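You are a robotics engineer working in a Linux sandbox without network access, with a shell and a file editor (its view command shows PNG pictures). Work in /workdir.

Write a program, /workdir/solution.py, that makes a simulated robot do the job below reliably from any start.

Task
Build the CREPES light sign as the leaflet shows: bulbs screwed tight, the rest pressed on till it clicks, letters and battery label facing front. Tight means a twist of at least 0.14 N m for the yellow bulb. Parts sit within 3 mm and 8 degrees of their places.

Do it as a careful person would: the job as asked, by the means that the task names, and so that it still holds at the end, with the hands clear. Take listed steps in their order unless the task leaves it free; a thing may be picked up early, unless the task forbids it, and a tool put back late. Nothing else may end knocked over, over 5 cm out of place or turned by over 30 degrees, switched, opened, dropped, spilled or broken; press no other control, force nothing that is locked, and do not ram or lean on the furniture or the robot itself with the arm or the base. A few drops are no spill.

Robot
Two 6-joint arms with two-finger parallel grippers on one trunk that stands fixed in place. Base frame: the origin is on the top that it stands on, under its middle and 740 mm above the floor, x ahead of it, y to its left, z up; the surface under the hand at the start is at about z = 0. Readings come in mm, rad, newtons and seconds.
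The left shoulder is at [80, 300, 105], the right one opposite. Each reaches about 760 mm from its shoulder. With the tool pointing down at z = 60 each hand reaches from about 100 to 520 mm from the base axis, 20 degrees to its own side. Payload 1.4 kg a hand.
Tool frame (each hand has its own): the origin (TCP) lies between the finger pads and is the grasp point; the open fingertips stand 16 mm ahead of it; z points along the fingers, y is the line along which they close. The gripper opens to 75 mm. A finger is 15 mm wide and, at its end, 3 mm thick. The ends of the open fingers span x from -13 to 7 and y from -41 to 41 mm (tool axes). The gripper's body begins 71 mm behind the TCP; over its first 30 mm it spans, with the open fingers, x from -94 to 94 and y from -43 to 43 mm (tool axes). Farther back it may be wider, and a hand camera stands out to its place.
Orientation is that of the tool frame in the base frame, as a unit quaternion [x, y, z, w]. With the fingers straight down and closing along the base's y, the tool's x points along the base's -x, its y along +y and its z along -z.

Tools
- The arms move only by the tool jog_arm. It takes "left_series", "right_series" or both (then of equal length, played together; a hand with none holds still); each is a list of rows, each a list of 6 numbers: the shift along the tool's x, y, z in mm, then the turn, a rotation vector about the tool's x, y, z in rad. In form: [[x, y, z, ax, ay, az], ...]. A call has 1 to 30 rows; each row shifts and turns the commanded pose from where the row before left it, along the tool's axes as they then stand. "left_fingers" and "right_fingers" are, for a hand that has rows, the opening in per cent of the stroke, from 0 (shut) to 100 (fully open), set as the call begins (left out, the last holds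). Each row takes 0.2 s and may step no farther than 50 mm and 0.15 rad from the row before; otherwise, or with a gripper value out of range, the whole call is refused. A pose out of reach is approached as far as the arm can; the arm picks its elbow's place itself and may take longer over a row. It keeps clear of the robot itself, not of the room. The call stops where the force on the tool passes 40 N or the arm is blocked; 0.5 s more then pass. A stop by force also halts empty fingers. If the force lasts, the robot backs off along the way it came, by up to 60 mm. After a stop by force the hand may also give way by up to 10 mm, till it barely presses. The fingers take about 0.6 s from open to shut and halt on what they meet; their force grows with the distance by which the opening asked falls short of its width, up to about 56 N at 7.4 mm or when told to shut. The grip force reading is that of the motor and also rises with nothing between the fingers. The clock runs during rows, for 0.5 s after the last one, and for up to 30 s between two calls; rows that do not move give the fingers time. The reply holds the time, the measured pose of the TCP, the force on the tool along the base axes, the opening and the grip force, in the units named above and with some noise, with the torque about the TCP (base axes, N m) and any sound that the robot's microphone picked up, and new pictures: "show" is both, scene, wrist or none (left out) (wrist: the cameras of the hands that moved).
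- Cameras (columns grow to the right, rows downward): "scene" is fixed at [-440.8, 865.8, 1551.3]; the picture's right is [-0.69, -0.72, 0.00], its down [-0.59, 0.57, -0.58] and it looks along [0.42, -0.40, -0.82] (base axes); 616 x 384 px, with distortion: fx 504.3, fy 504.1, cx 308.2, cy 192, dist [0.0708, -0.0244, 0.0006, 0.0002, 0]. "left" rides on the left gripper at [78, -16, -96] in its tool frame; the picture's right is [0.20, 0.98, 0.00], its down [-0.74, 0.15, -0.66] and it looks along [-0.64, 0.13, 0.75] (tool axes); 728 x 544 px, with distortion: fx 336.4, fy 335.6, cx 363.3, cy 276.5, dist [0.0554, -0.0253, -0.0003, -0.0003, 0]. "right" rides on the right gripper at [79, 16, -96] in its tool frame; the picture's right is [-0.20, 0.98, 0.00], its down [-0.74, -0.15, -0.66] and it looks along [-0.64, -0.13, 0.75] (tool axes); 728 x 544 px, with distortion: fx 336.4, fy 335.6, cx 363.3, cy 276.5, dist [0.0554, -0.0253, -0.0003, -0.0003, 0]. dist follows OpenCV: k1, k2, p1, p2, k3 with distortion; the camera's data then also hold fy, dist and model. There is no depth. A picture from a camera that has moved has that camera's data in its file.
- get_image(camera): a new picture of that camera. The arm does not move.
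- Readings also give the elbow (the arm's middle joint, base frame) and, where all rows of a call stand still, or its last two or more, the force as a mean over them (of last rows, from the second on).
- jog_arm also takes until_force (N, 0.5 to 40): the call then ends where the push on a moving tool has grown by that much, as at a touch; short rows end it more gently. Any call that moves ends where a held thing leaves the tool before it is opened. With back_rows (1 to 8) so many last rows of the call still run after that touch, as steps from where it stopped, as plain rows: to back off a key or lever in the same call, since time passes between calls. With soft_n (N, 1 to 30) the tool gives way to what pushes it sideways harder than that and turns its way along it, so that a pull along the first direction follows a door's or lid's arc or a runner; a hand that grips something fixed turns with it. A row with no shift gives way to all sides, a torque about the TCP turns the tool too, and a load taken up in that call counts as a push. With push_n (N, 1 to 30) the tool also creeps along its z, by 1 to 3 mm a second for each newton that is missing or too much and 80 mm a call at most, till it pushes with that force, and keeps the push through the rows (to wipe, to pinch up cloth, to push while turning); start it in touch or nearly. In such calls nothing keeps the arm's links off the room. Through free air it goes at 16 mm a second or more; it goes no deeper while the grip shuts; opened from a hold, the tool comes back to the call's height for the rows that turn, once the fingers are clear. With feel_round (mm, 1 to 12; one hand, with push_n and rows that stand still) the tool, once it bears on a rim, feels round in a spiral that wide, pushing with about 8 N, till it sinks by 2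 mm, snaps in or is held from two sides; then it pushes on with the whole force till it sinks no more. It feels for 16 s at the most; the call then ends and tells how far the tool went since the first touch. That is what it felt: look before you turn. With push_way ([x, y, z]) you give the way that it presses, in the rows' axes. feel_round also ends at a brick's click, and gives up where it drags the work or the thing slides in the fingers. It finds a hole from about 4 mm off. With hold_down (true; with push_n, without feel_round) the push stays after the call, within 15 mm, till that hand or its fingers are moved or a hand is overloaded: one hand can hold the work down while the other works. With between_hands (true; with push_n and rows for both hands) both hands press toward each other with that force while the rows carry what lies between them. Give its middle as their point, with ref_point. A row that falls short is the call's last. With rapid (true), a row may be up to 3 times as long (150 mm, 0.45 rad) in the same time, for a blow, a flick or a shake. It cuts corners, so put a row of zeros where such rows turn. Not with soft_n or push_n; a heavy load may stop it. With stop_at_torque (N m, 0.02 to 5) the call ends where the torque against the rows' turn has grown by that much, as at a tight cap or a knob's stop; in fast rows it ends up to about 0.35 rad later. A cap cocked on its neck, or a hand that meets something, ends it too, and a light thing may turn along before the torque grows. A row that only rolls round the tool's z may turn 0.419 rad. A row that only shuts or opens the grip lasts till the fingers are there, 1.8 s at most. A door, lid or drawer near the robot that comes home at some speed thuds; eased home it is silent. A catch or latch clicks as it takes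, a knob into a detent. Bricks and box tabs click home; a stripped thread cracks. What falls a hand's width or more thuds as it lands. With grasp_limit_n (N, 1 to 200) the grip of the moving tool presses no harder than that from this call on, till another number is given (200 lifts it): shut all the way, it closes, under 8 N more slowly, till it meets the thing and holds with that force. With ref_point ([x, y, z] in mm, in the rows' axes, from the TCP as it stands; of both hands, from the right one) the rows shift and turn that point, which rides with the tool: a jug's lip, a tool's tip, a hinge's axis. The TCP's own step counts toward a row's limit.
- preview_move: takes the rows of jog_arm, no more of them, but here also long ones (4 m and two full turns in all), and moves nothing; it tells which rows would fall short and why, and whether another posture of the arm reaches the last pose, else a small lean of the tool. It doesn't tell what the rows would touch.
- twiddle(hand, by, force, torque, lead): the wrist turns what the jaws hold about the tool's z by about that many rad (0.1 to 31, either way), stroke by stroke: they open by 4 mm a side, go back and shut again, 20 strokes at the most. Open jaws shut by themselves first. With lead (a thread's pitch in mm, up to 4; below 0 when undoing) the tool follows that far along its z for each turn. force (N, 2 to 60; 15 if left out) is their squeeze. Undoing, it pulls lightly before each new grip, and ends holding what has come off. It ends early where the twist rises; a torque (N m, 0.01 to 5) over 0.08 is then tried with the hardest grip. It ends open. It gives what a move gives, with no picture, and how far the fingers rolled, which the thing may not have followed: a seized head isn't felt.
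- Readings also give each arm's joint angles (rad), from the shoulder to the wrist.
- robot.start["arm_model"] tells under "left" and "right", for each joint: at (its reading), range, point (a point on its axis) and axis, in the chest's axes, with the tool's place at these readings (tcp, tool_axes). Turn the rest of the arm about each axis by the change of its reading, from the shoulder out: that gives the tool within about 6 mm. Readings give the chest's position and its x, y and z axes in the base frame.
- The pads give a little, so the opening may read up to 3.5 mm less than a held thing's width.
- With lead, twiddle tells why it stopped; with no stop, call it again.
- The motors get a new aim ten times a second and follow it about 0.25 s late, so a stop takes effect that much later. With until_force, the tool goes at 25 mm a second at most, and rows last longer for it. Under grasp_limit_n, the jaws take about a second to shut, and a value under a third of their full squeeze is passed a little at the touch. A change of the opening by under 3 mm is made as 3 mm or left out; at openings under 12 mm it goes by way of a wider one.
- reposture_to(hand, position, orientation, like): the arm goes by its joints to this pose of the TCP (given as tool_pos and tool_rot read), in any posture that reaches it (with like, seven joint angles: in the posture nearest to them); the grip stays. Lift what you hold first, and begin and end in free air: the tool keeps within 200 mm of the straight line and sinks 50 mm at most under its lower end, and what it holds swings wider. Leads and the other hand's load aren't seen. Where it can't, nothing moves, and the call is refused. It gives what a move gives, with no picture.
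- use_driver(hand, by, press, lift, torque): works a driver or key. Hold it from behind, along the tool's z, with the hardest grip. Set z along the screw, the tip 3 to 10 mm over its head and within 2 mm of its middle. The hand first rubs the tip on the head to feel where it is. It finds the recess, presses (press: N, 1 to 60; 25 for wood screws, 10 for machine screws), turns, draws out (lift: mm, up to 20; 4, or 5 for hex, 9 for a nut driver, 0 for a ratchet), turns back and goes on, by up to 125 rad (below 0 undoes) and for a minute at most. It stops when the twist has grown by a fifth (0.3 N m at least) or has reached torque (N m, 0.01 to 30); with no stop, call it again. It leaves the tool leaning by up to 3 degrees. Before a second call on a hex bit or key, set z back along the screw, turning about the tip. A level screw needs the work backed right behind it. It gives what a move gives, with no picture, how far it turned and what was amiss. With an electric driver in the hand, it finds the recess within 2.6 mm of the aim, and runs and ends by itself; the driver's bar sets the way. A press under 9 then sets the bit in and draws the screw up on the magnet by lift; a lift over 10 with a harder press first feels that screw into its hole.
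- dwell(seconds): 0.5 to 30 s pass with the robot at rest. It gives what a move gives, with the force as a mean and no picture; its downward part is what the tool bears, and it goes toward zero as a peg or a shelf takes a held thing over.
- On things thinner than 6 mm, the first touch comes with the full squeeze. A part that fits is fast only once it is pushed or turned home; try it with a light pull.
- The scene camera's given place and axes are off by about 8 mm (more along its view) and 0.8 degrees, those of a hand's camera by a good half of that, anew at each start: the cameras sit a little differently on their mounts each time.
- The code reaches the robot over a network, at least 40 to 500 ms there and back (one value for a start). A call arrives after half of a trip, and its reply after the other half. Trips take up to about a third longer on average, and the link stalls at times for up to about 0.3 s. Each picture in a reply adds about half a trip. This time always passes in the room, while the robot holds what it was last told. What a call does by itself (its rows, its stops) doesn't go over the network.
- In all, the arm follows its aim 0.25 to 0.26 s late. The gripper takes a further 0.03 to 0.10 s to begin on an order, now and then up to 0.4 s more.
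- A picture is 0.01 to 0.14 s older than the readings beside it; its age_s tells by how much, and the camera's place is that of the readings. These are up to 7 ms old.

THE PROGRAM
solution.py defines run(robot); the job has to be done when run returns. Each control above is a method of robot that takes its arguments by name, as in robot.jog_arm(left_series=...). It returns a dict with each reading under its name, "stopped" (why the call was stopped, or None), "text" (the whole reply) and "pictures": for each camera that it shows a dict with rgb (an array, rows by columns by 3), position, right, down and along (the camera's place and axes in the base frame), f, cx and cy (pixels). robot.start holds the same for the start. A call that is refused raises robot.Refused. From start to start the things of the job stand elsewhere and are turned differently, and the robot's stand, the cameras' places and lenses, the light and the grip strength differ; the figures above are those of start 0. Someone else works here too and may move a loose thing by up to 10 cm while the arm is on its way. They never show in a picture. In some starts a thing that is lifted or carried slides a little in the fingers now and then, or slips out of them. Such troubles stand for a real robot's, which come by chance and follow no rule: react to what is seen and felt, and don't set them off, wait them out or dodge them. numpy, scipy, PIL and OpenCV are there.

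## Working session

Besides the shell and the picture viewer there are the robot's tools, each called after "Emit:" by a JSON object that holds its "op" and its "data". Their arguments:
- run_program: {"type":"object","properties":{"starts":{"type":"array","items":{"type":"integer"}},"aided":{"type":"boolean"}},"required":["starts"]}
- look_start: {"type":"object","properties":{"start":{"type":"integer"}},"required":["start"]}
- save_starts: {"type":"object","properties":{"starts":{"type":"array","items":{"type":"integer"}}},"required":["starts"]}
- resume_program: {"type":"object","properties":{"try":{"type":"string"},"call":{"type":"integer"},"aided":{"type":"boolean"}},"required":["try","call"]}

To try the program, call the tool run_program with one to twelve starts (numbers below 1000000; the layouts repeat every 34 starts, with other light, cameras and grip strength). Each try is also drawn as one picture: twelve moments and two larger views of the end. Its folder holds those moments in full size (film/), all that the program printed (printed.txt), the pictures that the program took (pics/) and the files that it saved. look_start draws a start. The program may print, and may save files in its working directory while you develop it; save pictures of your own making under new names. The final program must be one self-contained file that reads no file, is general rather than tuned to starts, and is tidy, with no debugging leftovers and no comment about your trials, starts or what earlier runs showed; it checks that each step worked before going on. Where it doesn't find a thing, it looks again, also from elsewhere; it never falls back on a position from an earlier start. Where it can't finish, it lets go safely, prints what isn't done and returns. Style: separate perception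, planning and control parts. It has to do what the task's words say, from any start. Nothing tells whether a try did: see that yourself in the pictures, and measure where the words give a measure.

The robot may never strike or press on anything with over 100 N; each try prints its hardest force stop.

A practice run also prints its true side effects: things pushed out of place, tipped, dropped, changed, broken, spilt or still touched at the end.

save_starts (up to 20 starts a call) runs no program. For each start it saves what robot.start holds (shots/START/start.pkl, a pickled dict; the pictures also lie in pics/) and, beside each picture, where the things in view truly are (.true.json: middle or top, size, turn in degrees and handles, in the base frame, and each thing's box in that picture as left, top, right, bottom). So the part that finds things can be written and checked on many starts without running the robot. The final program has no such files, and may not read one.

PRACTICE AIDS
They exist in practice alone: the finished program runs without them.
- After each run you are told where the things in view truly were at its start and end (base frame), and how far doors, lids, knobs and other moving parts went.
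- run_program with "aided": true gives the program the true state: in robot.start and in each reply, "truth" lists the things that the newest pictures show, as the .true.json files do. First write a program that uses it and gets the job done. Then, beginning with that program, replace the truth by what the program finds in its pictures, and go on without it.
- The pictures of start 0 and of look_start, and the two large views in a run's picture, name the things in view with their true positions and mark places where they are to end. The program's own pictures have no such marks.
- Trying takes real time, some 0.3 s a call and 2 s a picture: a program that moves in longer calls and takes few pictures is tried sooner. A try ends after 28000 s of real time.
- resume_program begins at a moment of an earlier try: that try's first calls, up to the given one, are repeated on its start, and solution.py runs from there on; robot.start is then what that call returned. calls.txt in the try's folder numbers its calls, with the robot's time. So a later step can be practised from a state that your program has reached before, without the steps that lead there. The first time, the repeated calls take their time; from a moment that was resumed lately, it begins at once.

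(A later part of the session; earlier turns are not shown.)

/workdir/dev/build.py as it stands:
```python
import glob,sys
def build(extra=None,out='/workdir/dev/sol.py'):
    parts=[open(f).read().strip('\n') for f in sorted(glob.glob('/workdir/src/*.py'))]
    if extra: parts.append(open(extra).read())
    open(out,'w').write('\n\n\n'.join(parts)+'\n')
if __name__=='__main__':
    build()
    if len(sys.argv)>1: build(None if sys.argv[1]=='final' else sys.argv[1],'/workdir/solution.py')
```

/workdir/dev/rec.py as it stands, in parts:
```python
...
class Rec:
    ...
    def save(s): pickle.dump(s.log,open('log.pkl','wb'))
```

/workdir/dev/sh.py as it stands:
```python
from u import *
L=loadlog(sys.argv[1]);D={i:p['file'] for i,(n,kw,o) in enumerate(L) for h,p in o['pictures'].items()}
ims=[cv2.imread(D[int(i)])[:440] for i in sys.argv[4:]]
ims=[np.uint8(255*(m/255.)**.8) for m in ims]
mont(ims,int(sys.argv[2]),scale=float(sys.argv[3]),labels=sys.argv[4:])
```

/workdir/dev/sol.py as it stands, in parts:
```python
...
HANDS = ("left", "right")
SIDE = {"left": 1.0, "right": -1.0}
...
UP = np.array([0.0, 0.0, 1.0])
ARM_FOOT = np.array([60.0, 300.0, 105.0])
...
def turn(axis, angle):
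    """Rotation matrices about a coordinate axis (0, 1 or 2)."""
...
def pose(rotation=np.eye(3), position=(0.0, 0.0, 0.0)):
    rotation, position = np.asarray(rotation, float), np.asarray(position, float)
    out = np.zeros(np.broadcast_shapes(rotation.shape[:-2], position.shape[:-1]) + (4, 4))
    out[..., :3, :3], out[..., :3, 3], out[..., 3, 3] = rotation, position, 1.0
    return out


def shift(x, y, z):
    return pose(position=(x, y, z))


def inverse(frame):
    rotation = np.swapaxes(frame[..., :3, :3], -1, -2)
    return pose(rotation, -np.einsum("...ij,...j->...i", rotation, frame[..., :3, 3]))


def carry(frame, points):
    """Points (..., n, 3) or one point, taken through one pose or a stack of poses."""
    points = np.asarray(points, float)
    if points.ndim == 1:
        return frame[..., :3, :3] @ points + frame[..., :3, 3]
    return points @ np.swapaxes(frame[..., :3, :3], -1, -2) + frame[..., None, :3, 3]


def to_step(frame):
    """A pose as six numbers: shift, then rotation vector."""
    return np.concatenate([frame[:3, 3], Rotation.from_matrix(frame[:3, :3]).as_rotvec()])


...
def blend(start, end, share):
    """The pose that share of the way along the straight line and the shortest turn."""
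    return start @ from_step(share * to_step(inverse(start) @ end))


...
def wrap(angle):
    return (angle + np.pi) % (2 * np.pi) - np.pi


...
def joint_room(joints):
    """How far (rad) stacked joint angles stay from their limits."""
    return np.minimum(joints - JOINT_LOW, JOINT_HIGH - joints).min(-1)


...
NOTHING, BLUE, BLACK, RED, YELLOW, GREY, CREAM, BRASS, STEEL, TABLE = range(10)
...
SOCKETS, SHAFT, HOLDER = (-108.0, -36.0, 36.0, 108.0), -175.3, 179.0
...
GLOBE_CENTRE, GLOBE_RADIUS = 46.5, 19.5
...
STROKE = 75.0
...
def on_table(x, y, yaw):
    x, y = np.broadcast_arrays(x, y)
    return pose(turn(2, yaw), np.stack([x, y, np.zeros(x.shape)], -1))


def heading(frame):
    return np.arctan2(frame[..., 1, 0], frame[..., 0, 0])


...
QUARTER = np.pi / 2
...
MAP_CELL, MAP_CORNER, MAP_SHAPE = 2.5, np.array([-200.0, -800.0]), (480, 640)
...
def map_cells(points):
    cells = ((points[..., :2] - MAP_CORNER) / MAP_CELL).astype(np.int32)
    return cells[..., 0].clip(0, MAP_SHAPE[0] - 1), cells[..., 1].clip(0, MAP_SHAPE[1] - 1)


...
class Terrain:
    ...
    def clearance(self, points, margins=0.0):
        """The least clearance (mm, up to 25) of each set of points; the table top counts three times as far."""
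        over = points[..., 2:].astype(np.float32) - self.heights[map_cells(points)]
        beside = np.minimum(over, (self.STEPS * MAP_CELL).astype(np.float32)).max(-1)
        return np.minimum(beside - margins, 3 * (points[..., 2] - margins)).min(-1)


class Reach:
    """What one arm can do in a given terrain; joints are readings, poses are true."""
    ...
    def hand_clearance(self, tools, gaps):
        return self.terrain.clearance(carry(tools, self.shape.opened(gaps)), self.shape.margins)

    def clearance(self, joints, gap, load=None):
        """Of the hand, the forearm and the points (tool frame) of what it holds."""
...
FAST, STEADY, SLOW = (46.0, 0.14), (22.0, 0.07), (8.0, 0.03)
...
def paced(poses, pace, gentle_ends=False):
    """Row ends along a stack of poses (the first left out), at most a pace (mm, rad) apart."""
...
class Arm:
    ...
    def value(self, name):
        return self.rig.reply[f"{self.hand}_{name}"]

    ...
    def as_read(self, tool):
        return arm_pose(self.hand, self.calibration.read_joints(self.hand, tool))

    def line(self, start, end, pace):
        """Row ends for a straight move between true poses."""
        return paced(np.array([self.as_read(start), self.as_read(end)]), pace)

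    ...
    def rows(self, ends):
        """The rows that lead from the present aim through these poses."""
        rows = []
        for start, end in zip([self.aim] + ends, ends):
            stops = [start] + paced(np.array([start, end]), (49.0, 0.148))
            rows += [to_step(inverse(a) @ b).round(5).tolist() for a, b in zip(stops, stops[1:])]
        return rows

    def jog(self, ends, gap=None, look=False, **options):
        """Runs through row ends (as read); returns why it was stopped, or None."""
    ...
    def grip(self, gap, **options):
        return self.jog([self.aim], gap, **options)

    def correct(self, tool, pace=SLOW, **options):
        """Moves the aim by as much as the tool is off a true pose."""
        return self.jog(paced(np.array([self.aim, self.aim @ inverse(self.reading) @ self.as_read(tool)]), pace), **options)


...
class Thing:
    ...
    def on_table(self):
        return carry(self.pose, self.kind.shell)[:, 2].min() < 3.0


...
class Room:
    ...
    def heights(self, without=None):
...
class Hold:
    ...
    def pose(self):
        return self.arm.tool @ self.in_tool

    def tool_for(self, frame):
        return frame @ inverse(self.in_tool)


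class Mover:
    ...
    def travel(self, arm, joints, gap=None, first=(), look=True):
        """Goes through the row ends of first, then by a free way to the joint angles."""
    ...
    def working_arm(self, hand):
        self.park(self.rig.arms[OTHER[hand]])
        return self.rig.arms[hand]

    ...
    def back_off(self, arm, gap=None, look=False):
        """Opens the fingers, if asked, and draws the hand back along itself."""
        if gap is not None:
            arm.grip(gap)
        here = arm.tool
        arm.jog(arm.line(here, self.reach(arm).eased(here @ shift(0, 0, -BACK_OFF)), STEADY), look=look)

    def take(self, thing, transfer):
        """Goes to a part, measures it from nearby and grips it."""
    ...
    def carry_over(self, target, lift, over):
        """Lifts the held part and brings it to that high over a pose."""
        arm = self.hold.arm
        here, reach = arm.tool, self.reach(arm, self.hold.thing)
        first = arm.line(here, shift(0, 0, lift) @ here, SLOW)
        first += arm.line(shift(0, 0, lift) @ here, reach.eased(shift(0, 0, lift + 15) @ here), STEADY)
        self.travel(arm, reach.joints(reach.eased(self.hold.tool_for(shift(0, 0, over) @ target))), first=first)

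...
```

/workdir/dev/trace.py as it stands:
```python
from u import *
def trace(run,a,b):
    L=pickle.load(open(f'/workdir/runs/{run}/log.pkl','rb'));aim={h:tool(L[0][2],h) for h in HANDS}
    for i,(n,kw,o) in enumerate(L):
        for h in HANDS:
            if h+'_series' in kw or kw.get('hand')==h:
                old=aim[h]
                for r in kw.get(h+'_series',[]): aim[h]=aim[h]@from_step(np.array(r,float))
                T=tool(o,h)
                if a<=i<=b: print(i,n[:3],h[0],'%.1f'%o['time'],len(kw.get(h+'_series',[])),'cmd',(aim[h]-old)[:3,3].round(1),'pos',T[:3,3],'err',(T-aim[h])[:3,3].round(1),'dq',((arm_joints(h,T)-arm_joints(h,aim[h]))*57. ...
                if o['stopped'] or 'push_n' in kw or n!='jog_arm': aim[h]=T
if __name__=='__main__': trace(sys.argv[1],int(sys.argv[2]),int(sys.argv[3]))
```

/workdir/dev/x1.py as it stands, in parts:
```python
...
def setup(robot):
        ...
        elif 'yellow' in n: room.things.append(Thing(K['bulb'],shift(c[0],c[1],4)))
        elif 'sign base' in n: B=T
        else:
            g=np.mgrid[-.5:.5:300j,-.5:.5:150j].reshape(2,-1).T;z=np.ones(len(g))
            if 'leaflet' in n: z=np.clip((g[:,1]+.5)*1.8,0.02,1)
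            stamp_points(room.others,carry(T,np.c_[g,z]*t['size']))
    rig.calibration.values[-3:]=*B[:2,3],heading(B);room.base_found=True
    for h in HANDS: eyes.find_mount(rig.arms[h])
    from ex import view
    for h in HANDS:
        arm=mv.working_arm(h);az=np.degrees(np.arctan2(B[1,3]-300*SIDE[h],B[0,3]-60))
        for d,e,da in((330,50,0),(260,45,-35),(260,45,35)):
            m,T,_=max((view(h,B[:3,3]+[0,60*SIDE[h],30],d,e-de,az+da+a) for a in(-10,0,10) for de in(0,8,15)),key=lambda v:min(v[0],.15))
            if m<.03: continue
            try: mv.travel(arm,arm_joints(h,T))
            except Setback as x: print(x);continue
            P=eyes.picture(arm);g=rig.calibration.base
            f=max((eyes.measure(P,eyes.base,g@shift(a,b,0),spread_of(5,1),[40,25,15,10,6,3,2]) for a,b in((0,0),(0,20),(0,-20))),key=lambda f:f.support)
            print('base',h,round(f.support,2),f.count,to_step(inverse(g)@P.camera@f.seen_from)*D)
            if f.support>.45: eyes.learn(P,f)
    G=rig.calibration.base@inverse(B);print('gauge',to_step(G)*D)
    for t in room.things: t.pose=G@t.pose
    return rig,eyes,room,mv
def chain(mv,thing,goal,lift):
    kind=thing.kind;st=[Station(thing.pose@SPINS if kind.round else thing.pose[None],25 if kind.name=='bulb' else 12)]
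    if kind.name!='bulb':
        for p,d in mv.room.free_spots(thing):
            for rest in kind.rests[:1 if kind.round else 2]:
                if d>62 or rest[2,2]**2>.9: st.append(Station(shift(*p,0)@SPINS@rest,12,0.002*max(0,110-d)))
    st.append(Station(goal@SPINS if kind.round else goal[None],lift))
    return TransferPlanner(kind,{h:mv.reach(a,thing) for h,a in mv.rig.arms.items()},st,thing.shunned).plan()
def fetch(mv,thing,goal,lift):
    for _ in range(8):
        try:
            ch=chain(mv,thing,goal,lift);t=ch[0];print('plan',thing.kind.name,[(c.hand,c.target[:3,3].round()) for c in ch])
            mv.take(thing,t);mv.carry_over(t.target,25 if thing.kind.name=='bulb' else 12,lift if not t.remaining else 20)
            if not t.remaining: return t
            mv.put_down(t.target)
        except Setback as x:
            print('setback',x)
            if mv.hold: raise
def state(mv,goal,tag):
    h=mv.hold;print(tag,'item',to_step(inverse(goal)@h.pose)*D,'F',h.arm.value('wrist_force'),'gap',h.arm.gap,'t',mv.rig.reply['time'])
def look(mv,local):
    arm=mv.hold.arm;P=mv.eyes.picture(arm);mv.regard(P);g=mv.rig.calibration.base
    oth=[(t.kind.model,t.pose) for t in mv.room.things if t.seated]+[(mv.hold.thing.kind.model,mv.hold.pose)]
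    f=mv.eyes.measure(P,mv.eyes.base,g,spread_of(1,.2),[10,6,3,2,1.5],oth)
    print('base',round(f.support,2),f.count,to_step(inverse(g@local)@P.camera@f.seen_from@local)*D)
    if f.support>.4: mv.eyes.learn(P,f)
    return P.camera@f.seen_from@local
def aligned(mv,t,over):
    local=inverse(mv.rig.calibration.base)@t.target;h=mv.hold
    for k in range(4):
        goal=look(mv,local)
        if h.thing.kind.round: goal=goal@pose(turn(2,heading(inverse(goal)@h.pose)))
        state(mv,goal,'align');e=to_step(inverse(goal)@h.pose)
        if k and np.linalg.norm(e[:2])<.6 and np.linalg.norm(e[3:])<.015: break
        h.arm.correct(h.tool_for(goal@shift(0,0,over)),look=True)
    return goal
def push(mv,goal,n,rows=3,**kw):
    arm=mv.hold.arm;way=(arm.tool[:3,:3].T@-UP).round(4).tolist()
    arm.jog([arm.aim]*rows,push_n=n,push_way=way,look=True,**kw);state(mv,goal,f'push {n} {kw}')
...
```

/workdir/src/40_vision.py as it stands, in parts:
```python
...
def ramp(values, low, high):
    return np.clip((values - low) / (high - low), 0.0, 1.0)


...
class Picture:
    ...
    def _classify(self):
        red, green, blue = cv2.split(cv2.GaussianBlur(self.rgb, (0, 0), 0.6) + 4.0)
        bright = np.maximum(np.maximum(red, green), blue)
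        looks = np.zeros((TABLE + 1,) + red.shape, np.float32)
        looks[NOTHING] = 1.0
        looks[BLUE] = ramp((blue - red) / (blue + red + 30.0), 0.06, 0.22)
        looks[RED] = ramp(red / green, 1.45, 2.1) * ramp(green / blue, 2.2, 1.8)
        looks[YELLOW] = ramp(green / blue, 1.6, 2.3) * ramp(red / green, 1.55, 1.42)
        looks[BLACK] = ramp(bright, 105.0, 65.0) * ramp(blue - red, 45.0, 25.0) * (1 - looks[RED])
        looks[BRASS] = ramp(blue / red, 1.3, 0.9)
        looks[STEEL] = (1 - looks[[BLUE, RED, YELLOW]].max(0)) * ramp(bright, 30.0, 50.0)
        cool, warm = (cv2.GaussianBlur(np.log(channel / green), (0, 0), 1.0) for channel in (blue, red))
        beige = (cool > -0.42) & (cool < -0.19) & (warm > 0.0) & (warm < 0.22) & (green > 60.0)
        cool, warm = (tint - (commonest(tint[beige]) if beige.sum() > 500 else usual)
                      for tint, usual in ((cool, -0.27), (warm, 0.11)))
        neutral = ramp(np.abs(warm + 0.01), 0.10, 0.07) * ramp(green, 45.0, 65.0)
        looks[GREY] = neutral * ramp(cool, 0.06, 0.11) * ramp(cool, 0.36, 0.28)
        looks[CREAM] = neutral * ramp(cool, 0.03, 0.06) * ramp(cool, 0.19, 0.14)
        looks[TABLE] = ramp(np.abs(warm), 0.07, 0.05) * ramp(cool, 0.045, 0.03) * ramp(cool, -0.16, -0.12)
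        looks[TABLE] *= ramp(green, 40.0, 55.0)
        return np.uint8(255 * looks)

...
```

View /workdir/pics/a.png

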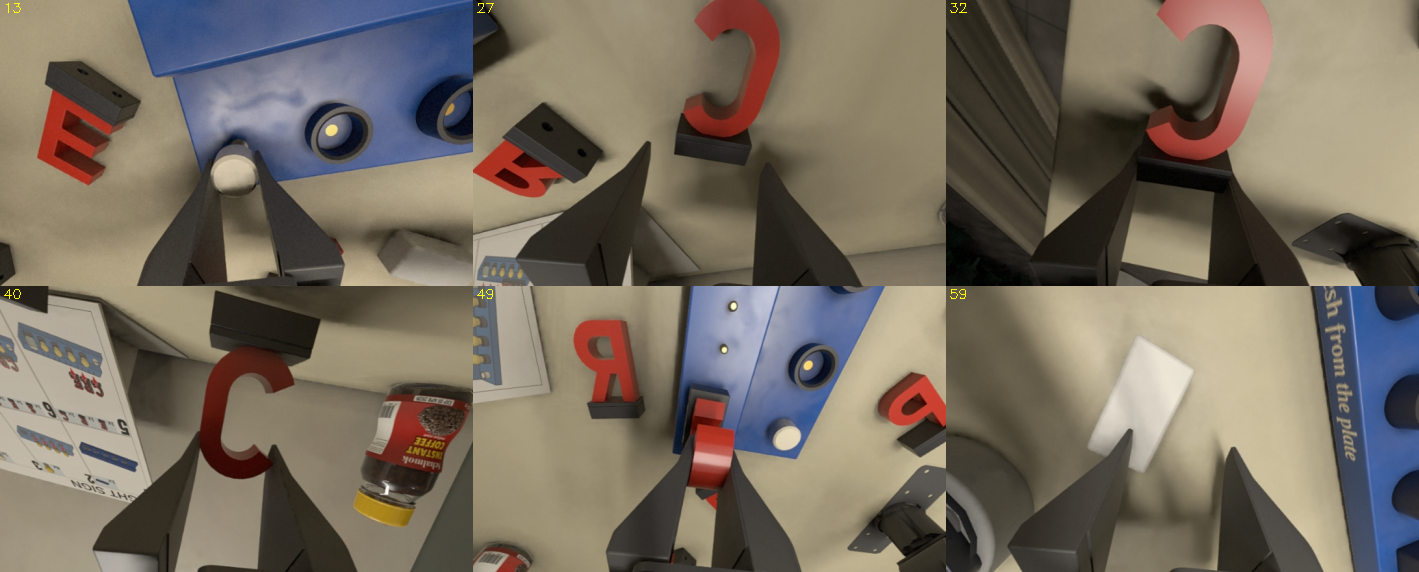

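```bash
cd /workdir
python3 - <<'EOF'
s=open('src/40_vision.py').read()
s=s.replace('''        looks[BLUE] = ramp((blue - red) / (blue + red + 30.0), 0.06, 0.22)
        looks[RED] = ramp(red / green, 1.45, 2.1) * ramp(green / blue, 2.2, 1.8)
''','''        looks[BLUE] = ramp((blue - red) / (blue + red + 30.0), 0.04, 0.16)
        looks[RED] = np.maximum(ramp(red / green, 1.45, 2.1), ramp(red - green, 24.0, 42.0))
        looks[RED] *= ramp((green - blue) / np.maximum(red - green, 1.0), 0.55, 0.38)
''')
open('src/40_vision.py','w').write(s)
EOF
cat > src/67_views.py <<'EOF'
# ----------------------------------------------------------------------------------------------
# Planning: where to look from
# ----------------------------------------------------------------------------------------------


def camera_poses(random, targets, distances):
    """Random camera poses that have the targets in the upper part of the picture, clear of the fingers."""
    count = len(targets)
    azimuth, dip = random.uniform(-np.pi, np.pi, count), random.uniform(0.6, 1.5, count)
    axes = turn(2, azimuth) @ turn(1, QUARTER + dip) @ turn(2, random.uniform(-np.pi, np.pi, count))
    aside = turn(1, random.uniform(-0.3, 0.3, count)) @ turn(0, -random.uniform(0.3, 0.5, count))
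    return pose(axes @ aside, targets - axes[..., 2] * random.uniform(*distances, (count, 1)))


def in_view(cameras, points):
    """How well (0 to 1) each camera would show each point: in the free part of its picture and from above."""
    seen = carry(inverse(cameras), points)
    across, down = np.moveaxis(seen[..., :2] / np.maximum(seen[..., 2:], 1.0), -1, 0)
    framed = ramp(np.abs(across), 1.0, 0.85) * ramp(down, -0.76, -0.66) * ramp(down - 0.35 * np.abs(across), -0.1, -0.2)
    steepness = (cameras[:, None, 2, 3] - points[:, 2]) / np.linalg.norm(seen, axis=-1)
    return framed * ramp(steepness, 0.35, 0.75)


class ViewFinder:
    """Postures of one arm from which given points can be seen."""

    def __init__(self, reach, mount, random, points, distances, count=12000):
        cameras = camera_poses(random, points[random.integers(len(points), size=count)], distances)
        joints = reach.joints(cameras @ inverse(mount))
        usable = np.flatnonzero(joint_room(joints) > 0.08)[:500]
        usable = usable[reach.clearance(joints[usable], STROKE) > 14.0]
        self.joints, self.cameras = joints[usable], cameras[usable]
        self.quality = in_view(self.cameras, points)
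        self.quality *= ramp(np.linalg.norm(self.cameras[:, None, :3, 3] - points, axis=-1), 2.0 * distances[1], distances[0])
        for share in (0.1, 0.2, 0.35):
            between = points + share * (self.cameras[:, None, :3, 3] - points)
            self.quality *= reach.terrain.heights[map_cells(between)][..., 0] < between[..., 2] + 10.0

    def best(self, now, wanted=1.0, unlike=()):
        """Index of the posture that shows most of what is wanted for the least travel, or None."""
        if not len(self.joints):
            return None
        merit = (self.quality * wanted).sum(1) * (1 - 0.07 * np.abs(self.joints - now).max(1))
        for joints in unlike:
            merit *= ramp(np.linalg.norm(self.joints - joints, axis=1), 0.0, 1.2)
        return int(merit.argmax()) if merit.max() > 0 else None
EOF
cat > src/85_screwing.py <<'EOF'
# ----------------------------------------------------------------------------------------------
# Control: screwing in a bulb
# ----------------------------------------------------------------------------------------------

THREAD_PITCH = 3.6
SWEEP = -np.radians(np.arange(0, 720, 5))


def longest_stroke(reach, axis, tool, gap):
    """The longest clockwise turn of a tool pose about an upright axis (a frame): the poses along it."""
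    tools = axis @ pose(turn(2, SWEEP)) @ inverse(axis) @ tool
    joints = reach.joints(tools)
    free = (joint_room(joints) > 0.07) & (joints[:, 2] > 0.7)
    free[free] = reach.hand_clearance(tools[free], gap) > 3.0
    labels, count = ndimage.label(free)
    return tools[labels == 1 + np.argmax(np.bincount(labels)[1:])] if count else tools[:0]


def best_stroke(reaches, socket, centre):
    """The hand and the tool poses for turning a globe with the fewest strokes and the least lean."""
    options = []
    for reach, lean in product(reaches, np.radians(np.arange(-44, 45, 4))):
        tool = pose(turn(1, np.pi + lean), centre) @ shift(0, 0, -2)
        tools = longest_stroke(reach, socket, tool, 2 * GLOBE_RADIUS + 16)[:44]
        options.append((len(tools) - 20 * abs(lean), reach.hand, tools))
    return max(options, key=lambda option: option[0])[1:]
EOF
python3 - <<'EOF'
s=open('dev/x1.py').read()
s=s[:s.index('def push(')]
s=s.replace('''    from ex import view
''','''    others=room.others;room.others=np.full(MAP_SHAPE,95,np.int16);room.others[280:]=300;room.base_found=False
    rnd=np.random.default_rng(0);pts=np.mgrid[60:821:40,-660:661:40,15:16].reshape(3,-1).T.astype(float);wanted=np.ones(len(pts))
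    for h in HANDS:
        arm=mv.working_arm(h);own=pts[:,1]*SIDE[h]>-150;th=room.things;room.things=[]
        rc=mv.reach(arm);rc2=Reach(arm.shape,rig.calibration,rc.terrain)
        vf=ViewFinder(rc,arm.mount,rnd,pts[own]+[0,0,0],(330,560));cams=vf.cameras
        vf.quality=in_view(cams,pts[own])*ramp(np.linalg.norm(cams[:,None,:3,3]-pts[own],axis=-1),1120,330)
        for k in range(5):
            i=vf.best(arm.joints,wanted[own])
            try: mv.travel(arm,vf.joints[i])
            except Setback as x: print(x);vf.quality[i]=0;continue
            wanted[own]*=1-.8*vf.quality[i]
        room.things=th
    print('survey',rig.reply['time'],wanted.mean(),(wanted>.6).mean())
    room.others=others;room.base_found=True;room.bare[:100]=False
    from ex import view
''')
s=s.replace('''    for _ in range(8):
        try:
''','''    for _ in range(8):
        try:
            if thing.kind.name=='battery' and _:
                for t in mv.rig.reply.get('truth',[]):
                    if 'battery' in t['name'] and t['tilt']<3 and t['size'][2]<40: thing.pose=mv.G@on_table(*t['centre'][:2],np.radians(t['yaw']))@thing.kind.rests[0]
''').replace("    for t in room.things: t.pose=G@t.pose\n","    for t in room.things: t.pose=G@t.pose\n    mv.G=G\n")
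s+='''
def push(mv,goal,n,rows=3,look=False,**kw):
    arm=mv.hold.arm;way=(arm.tool[:3,:3].T@-UP).round(4).tolist()
    arm.jog([arm.aim]*rows,push_n=n,push_way=way,look=look,**kw);state(mv,goal,f'push {n} {kw}')
def bulbtruth(mv,goal,tag,arm):
    r=mv.rig.reply;t=[t for t in r.get('truth',[]) if 'yellow' in t['name'] and np.linalg.norm(np.array(t['centre'][:2])-goal[:2,3])<30]
    print(tag,[(x['centre'],x['yaw'],x['tilt']) for x in t],'tq',r[arm.hand+'_torque'],'F',arm.value('wrist_force'),'gf',arm.value('finger_force'),'gap',arm.gap,'lag',(to_step(inverse(arm.aim)@arm.reading)*D).round(1),'t',r['time'])
def bulbs(mv,x,forces,test):
    rig,room=mv.rig,mv.room;B=lambda:rig.calibration.base
    th=min((t for t in room.things if t.kind.name=='bulb' and not t.seated),key=lambda t:t.pose[0,3])
    t=chain(mv,th,B()@shift(x,-40,40),16)[0];mv.take(th,t);arm=mv.hold.arm
    st=longest_stroke(mv.reach(arm,th),t.target,shift(0,0,16)@t.target@t.grip.tool,55);print('first stroke',len(st)*5)
    if len(st): t.target=shift(0,0,-16)@st[0]@inverse(t.grip.tool)
    mv.carry_over(t.target,25,16);goal=aligned(mv,t,14)
    arm.correct(mv.hold.tool_for(goal@shift(0,0,-2)),(5.,.03),look=True);state(mv,goal,'down');bulbtruth(mv,goal,'down',arm)
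    st=longest_stroke(mv.reach(arm,th),goal,arm.tool,55)
    psi=heading(st[-1]@inverse(arm.tool));psi=psi if psi<0 else psi-2*np.pi;print('turn',psi)
    tools=goal@pose(turn(2,np.linspace(0,psi,30)))@inverse(goal)@mv.hold.tool_for(goal@shift(0,0,-3)@pose(turn(2,heading(inverse(goal)@mv.hold.pose))))
    arm.jog(paced(arm.as_read(tools),FAST,True),look=True);bulbtruth(mv,goal,'first',arm)
    th.pose=goal;th.seated=True;mv.hold=None;arm.grip(55,look=True);bulbtruth(mv,goal,'open',arm)
    z=38.
    for k in range(9):
        c=goal[:3,3]*[1,1,0]+[0,0,z+GLOBE_CENTRE]
        h,tools=best_stroke([mv.reach(arm,th)],goal,c)
        if not k: print('stroke',len(tools)*5,np.degrees(np.arccos(-tools[0,2,2])))
        path=np.linspace(arm.joints,mv.reach(arm).joints(tools[0]),2) 
        cur=arm.tool;d=heading(tools[0])-heading(cur)
        a0=heading(pose(cur[:3,:3]@turn(2,np.pi/2)));a1=heading(pose(tools[0][:3,:3]@turn(2,np.pi/2)))
        d=wrap(a1-a0);d=d+2*np.pi if d<-.8 else d
        back=[goal@pose(turn(2,d*s))@inverse(goal)@blend(cur,goal@pose(turn(2,-d))@inverse(goal)@tools[0],s) for s in np.linspace(0,1,30)]
        arm.jog(paced(arm.as_read(np.array(back)),FAST,True))
        arm.grip(0,grasp_limit_n=forces)
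        tools=tools.copy();tools[:,2,3]-=np.arange(len(tools))*5/360*THREAD_PITCH
        stop=arm.jog(paced(arm.as_read(tools),FAST,True),look=True,**test);bulbtruth(mv,goal,'stroke %d %s'%(k,stop),arm)
        z=max(30,z-len(tools)*5/360*THREAD_PITCH)
        if stop or abs(rig.reply[arm.hand+'_torque'][2])>.25: break
        arm.grip(55)
    return arm,goal,th
def more(mv,arm,goal,th):
    for f in (8,15,25,40,200):
        arm.grip(55);bulbtruth(mv,goal,'loose',arm);cur=arm.tool;R=lambda a:goal@pose(turn(2,a))@inverse(goal)@cur
        arm.jog(paced(arm.as_read(R(np.linspace(0,.9,9))),FAST));arm.grip(0,grasp_limit_n=f);bulbtruth(mv,goal,'shut',arm)
        arm.jog(paced(arm.as_read(R(np.linspace(.9,0,9))),STEADY),look=True);bulbtruth(mv,goal,'force %d'%f,arm)
def drag(mv,name,gap):
    th=max((t for t in mv.room.things if t.kind.name==name),key=lambda t:t.pose[0,3]);arm=mv.working_arm('right' if name=='battery' else 'left');rc=mv.reach(arm,th)
    p=carry(th.pose,[0,10,80] if name!='battery' else [0,14,60]);foot=ARM_FOOT*[1,SIDE[arm.hand],1];az=np.arctan2(*(p-foot)[1::-1])
    for tilt in np.radians(np.arange(10,70,5)):
        T=[pose(turn(2,az)@turn(1,np.pi-tilt)@turn(2,r),p)@shift(0,0,-15) for r in(0,1.57,-1.57)]
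        T=[t for t in T if rc.room(t)>.12 and rc.room(shift(0,0,25)@t)>.05 and rc.hand_clearance(t,gap)>3]
        if T: break
    T=T[0];print('drag',name,np.degrees(tilt),p);tr=lambda:[(t['centre'],t['yaw'],t['tilt']) for t in mv.rig.reply['truth'] if (name.lower()+' block' if len(name)==1 else name) in t['name']]
    mv.travel(arm,rc.joints(shift(0,0,25)@T),gap);print(tr())
    arm.jog(arm.line(arm.tool,shift(0,0,-6)@T,SLOW),look=True);print(tr(),arm.value('wrist_force'),(arm.tool-T)[:3,3])
    E=shift(*(-110*np.array([np.cos(az),np.sin(az),0])))@shift(0,0,-8)@T
    arm.jog(arm.line(shift(0,0,-8)@T,E,(10.,.05)),look=True);print(tr(),arm.value('wrist_force'),(arm.tool-E)[:3,3])
    arm.jog(arm.line(E,shift(0,0,50)@E,STEADY),look=True);print(tr())
def run(robot):
    robot=Rec(robot);t0=time.time();print(time.ctime())
    try:
        rig,eyes,room,mv=setup(robot);B=lambda:rig.calibration.base
        get=lambda n:min((t for t in room.things if t.kind.name==n and not t.seated),key=lambda t:t.pose[0,3])
        mode=tuple(int(v) for v in [t for t in robot.start['truth'] if 'sign base' in t['name']][0]['centre'][:2])
        if mode==(206,38): more(mv,*bulbs(mv,108,12,{}))
        elif mode==(412,0): more(mv,*bulbs(mv,-36,12,dict(stop_at_torque=.2)))
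        elif mode==(387,-21): drag(mv,'P',0)
        elif mode==(370,-95): drag(mv,'battery',0)
        elif mode==(473,-41): drag(mv,'E',20)
        elif mode==(322,-9):
          for name,local,lift in(('battery',shift(HOLDER,-40,31),28),('R',shift(-93,45,62),18)):
            th=get(name);t=fetch(mv,th,B()@local,lift);goal=aligned(mv,t,lift-3);arm=mv.hold.arm
            arm.correct(mv.hold.tool_for(goal@shift(0,0,2)),(5.,.03),look=True);state(mv,goal,'down')
            if name=='R': push(mv,goal,24,8,feel_round=3)
            else:
                for n in(8,13,18,23,28):
                    push(mv,goal,n,6)
                    if 'snap' in rig.reply['text']: break
            push(mv,goal,1,5,look=True)
            g=look(mv,local);state(mv,g,'seen')
            w=mv.hold.grip.width;th.pose=B()@local;th.seated=True;mv.hold=None;mv.back_off(arm,w+10,look=True)
    except Exception: traceback.print_exc(file=sys.stdout)
    finally: robot.save();print('real',time.time()-t0,'cpu',time.process_time())
'''
s=s.replace("h.arm.correct(h.tool_for(goal@shift(0,0,over)),look=True)","h.arm.correct(h.tool_for(goal@shift(0,0,over)));h.arm.jog([h.arm.aim],look=True)")
open('dev/x2.py','w').write(s)
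EOF
python3 dev/build.py dev/x2.py; python3 -c "import solution"
```

```text
(no output)
```

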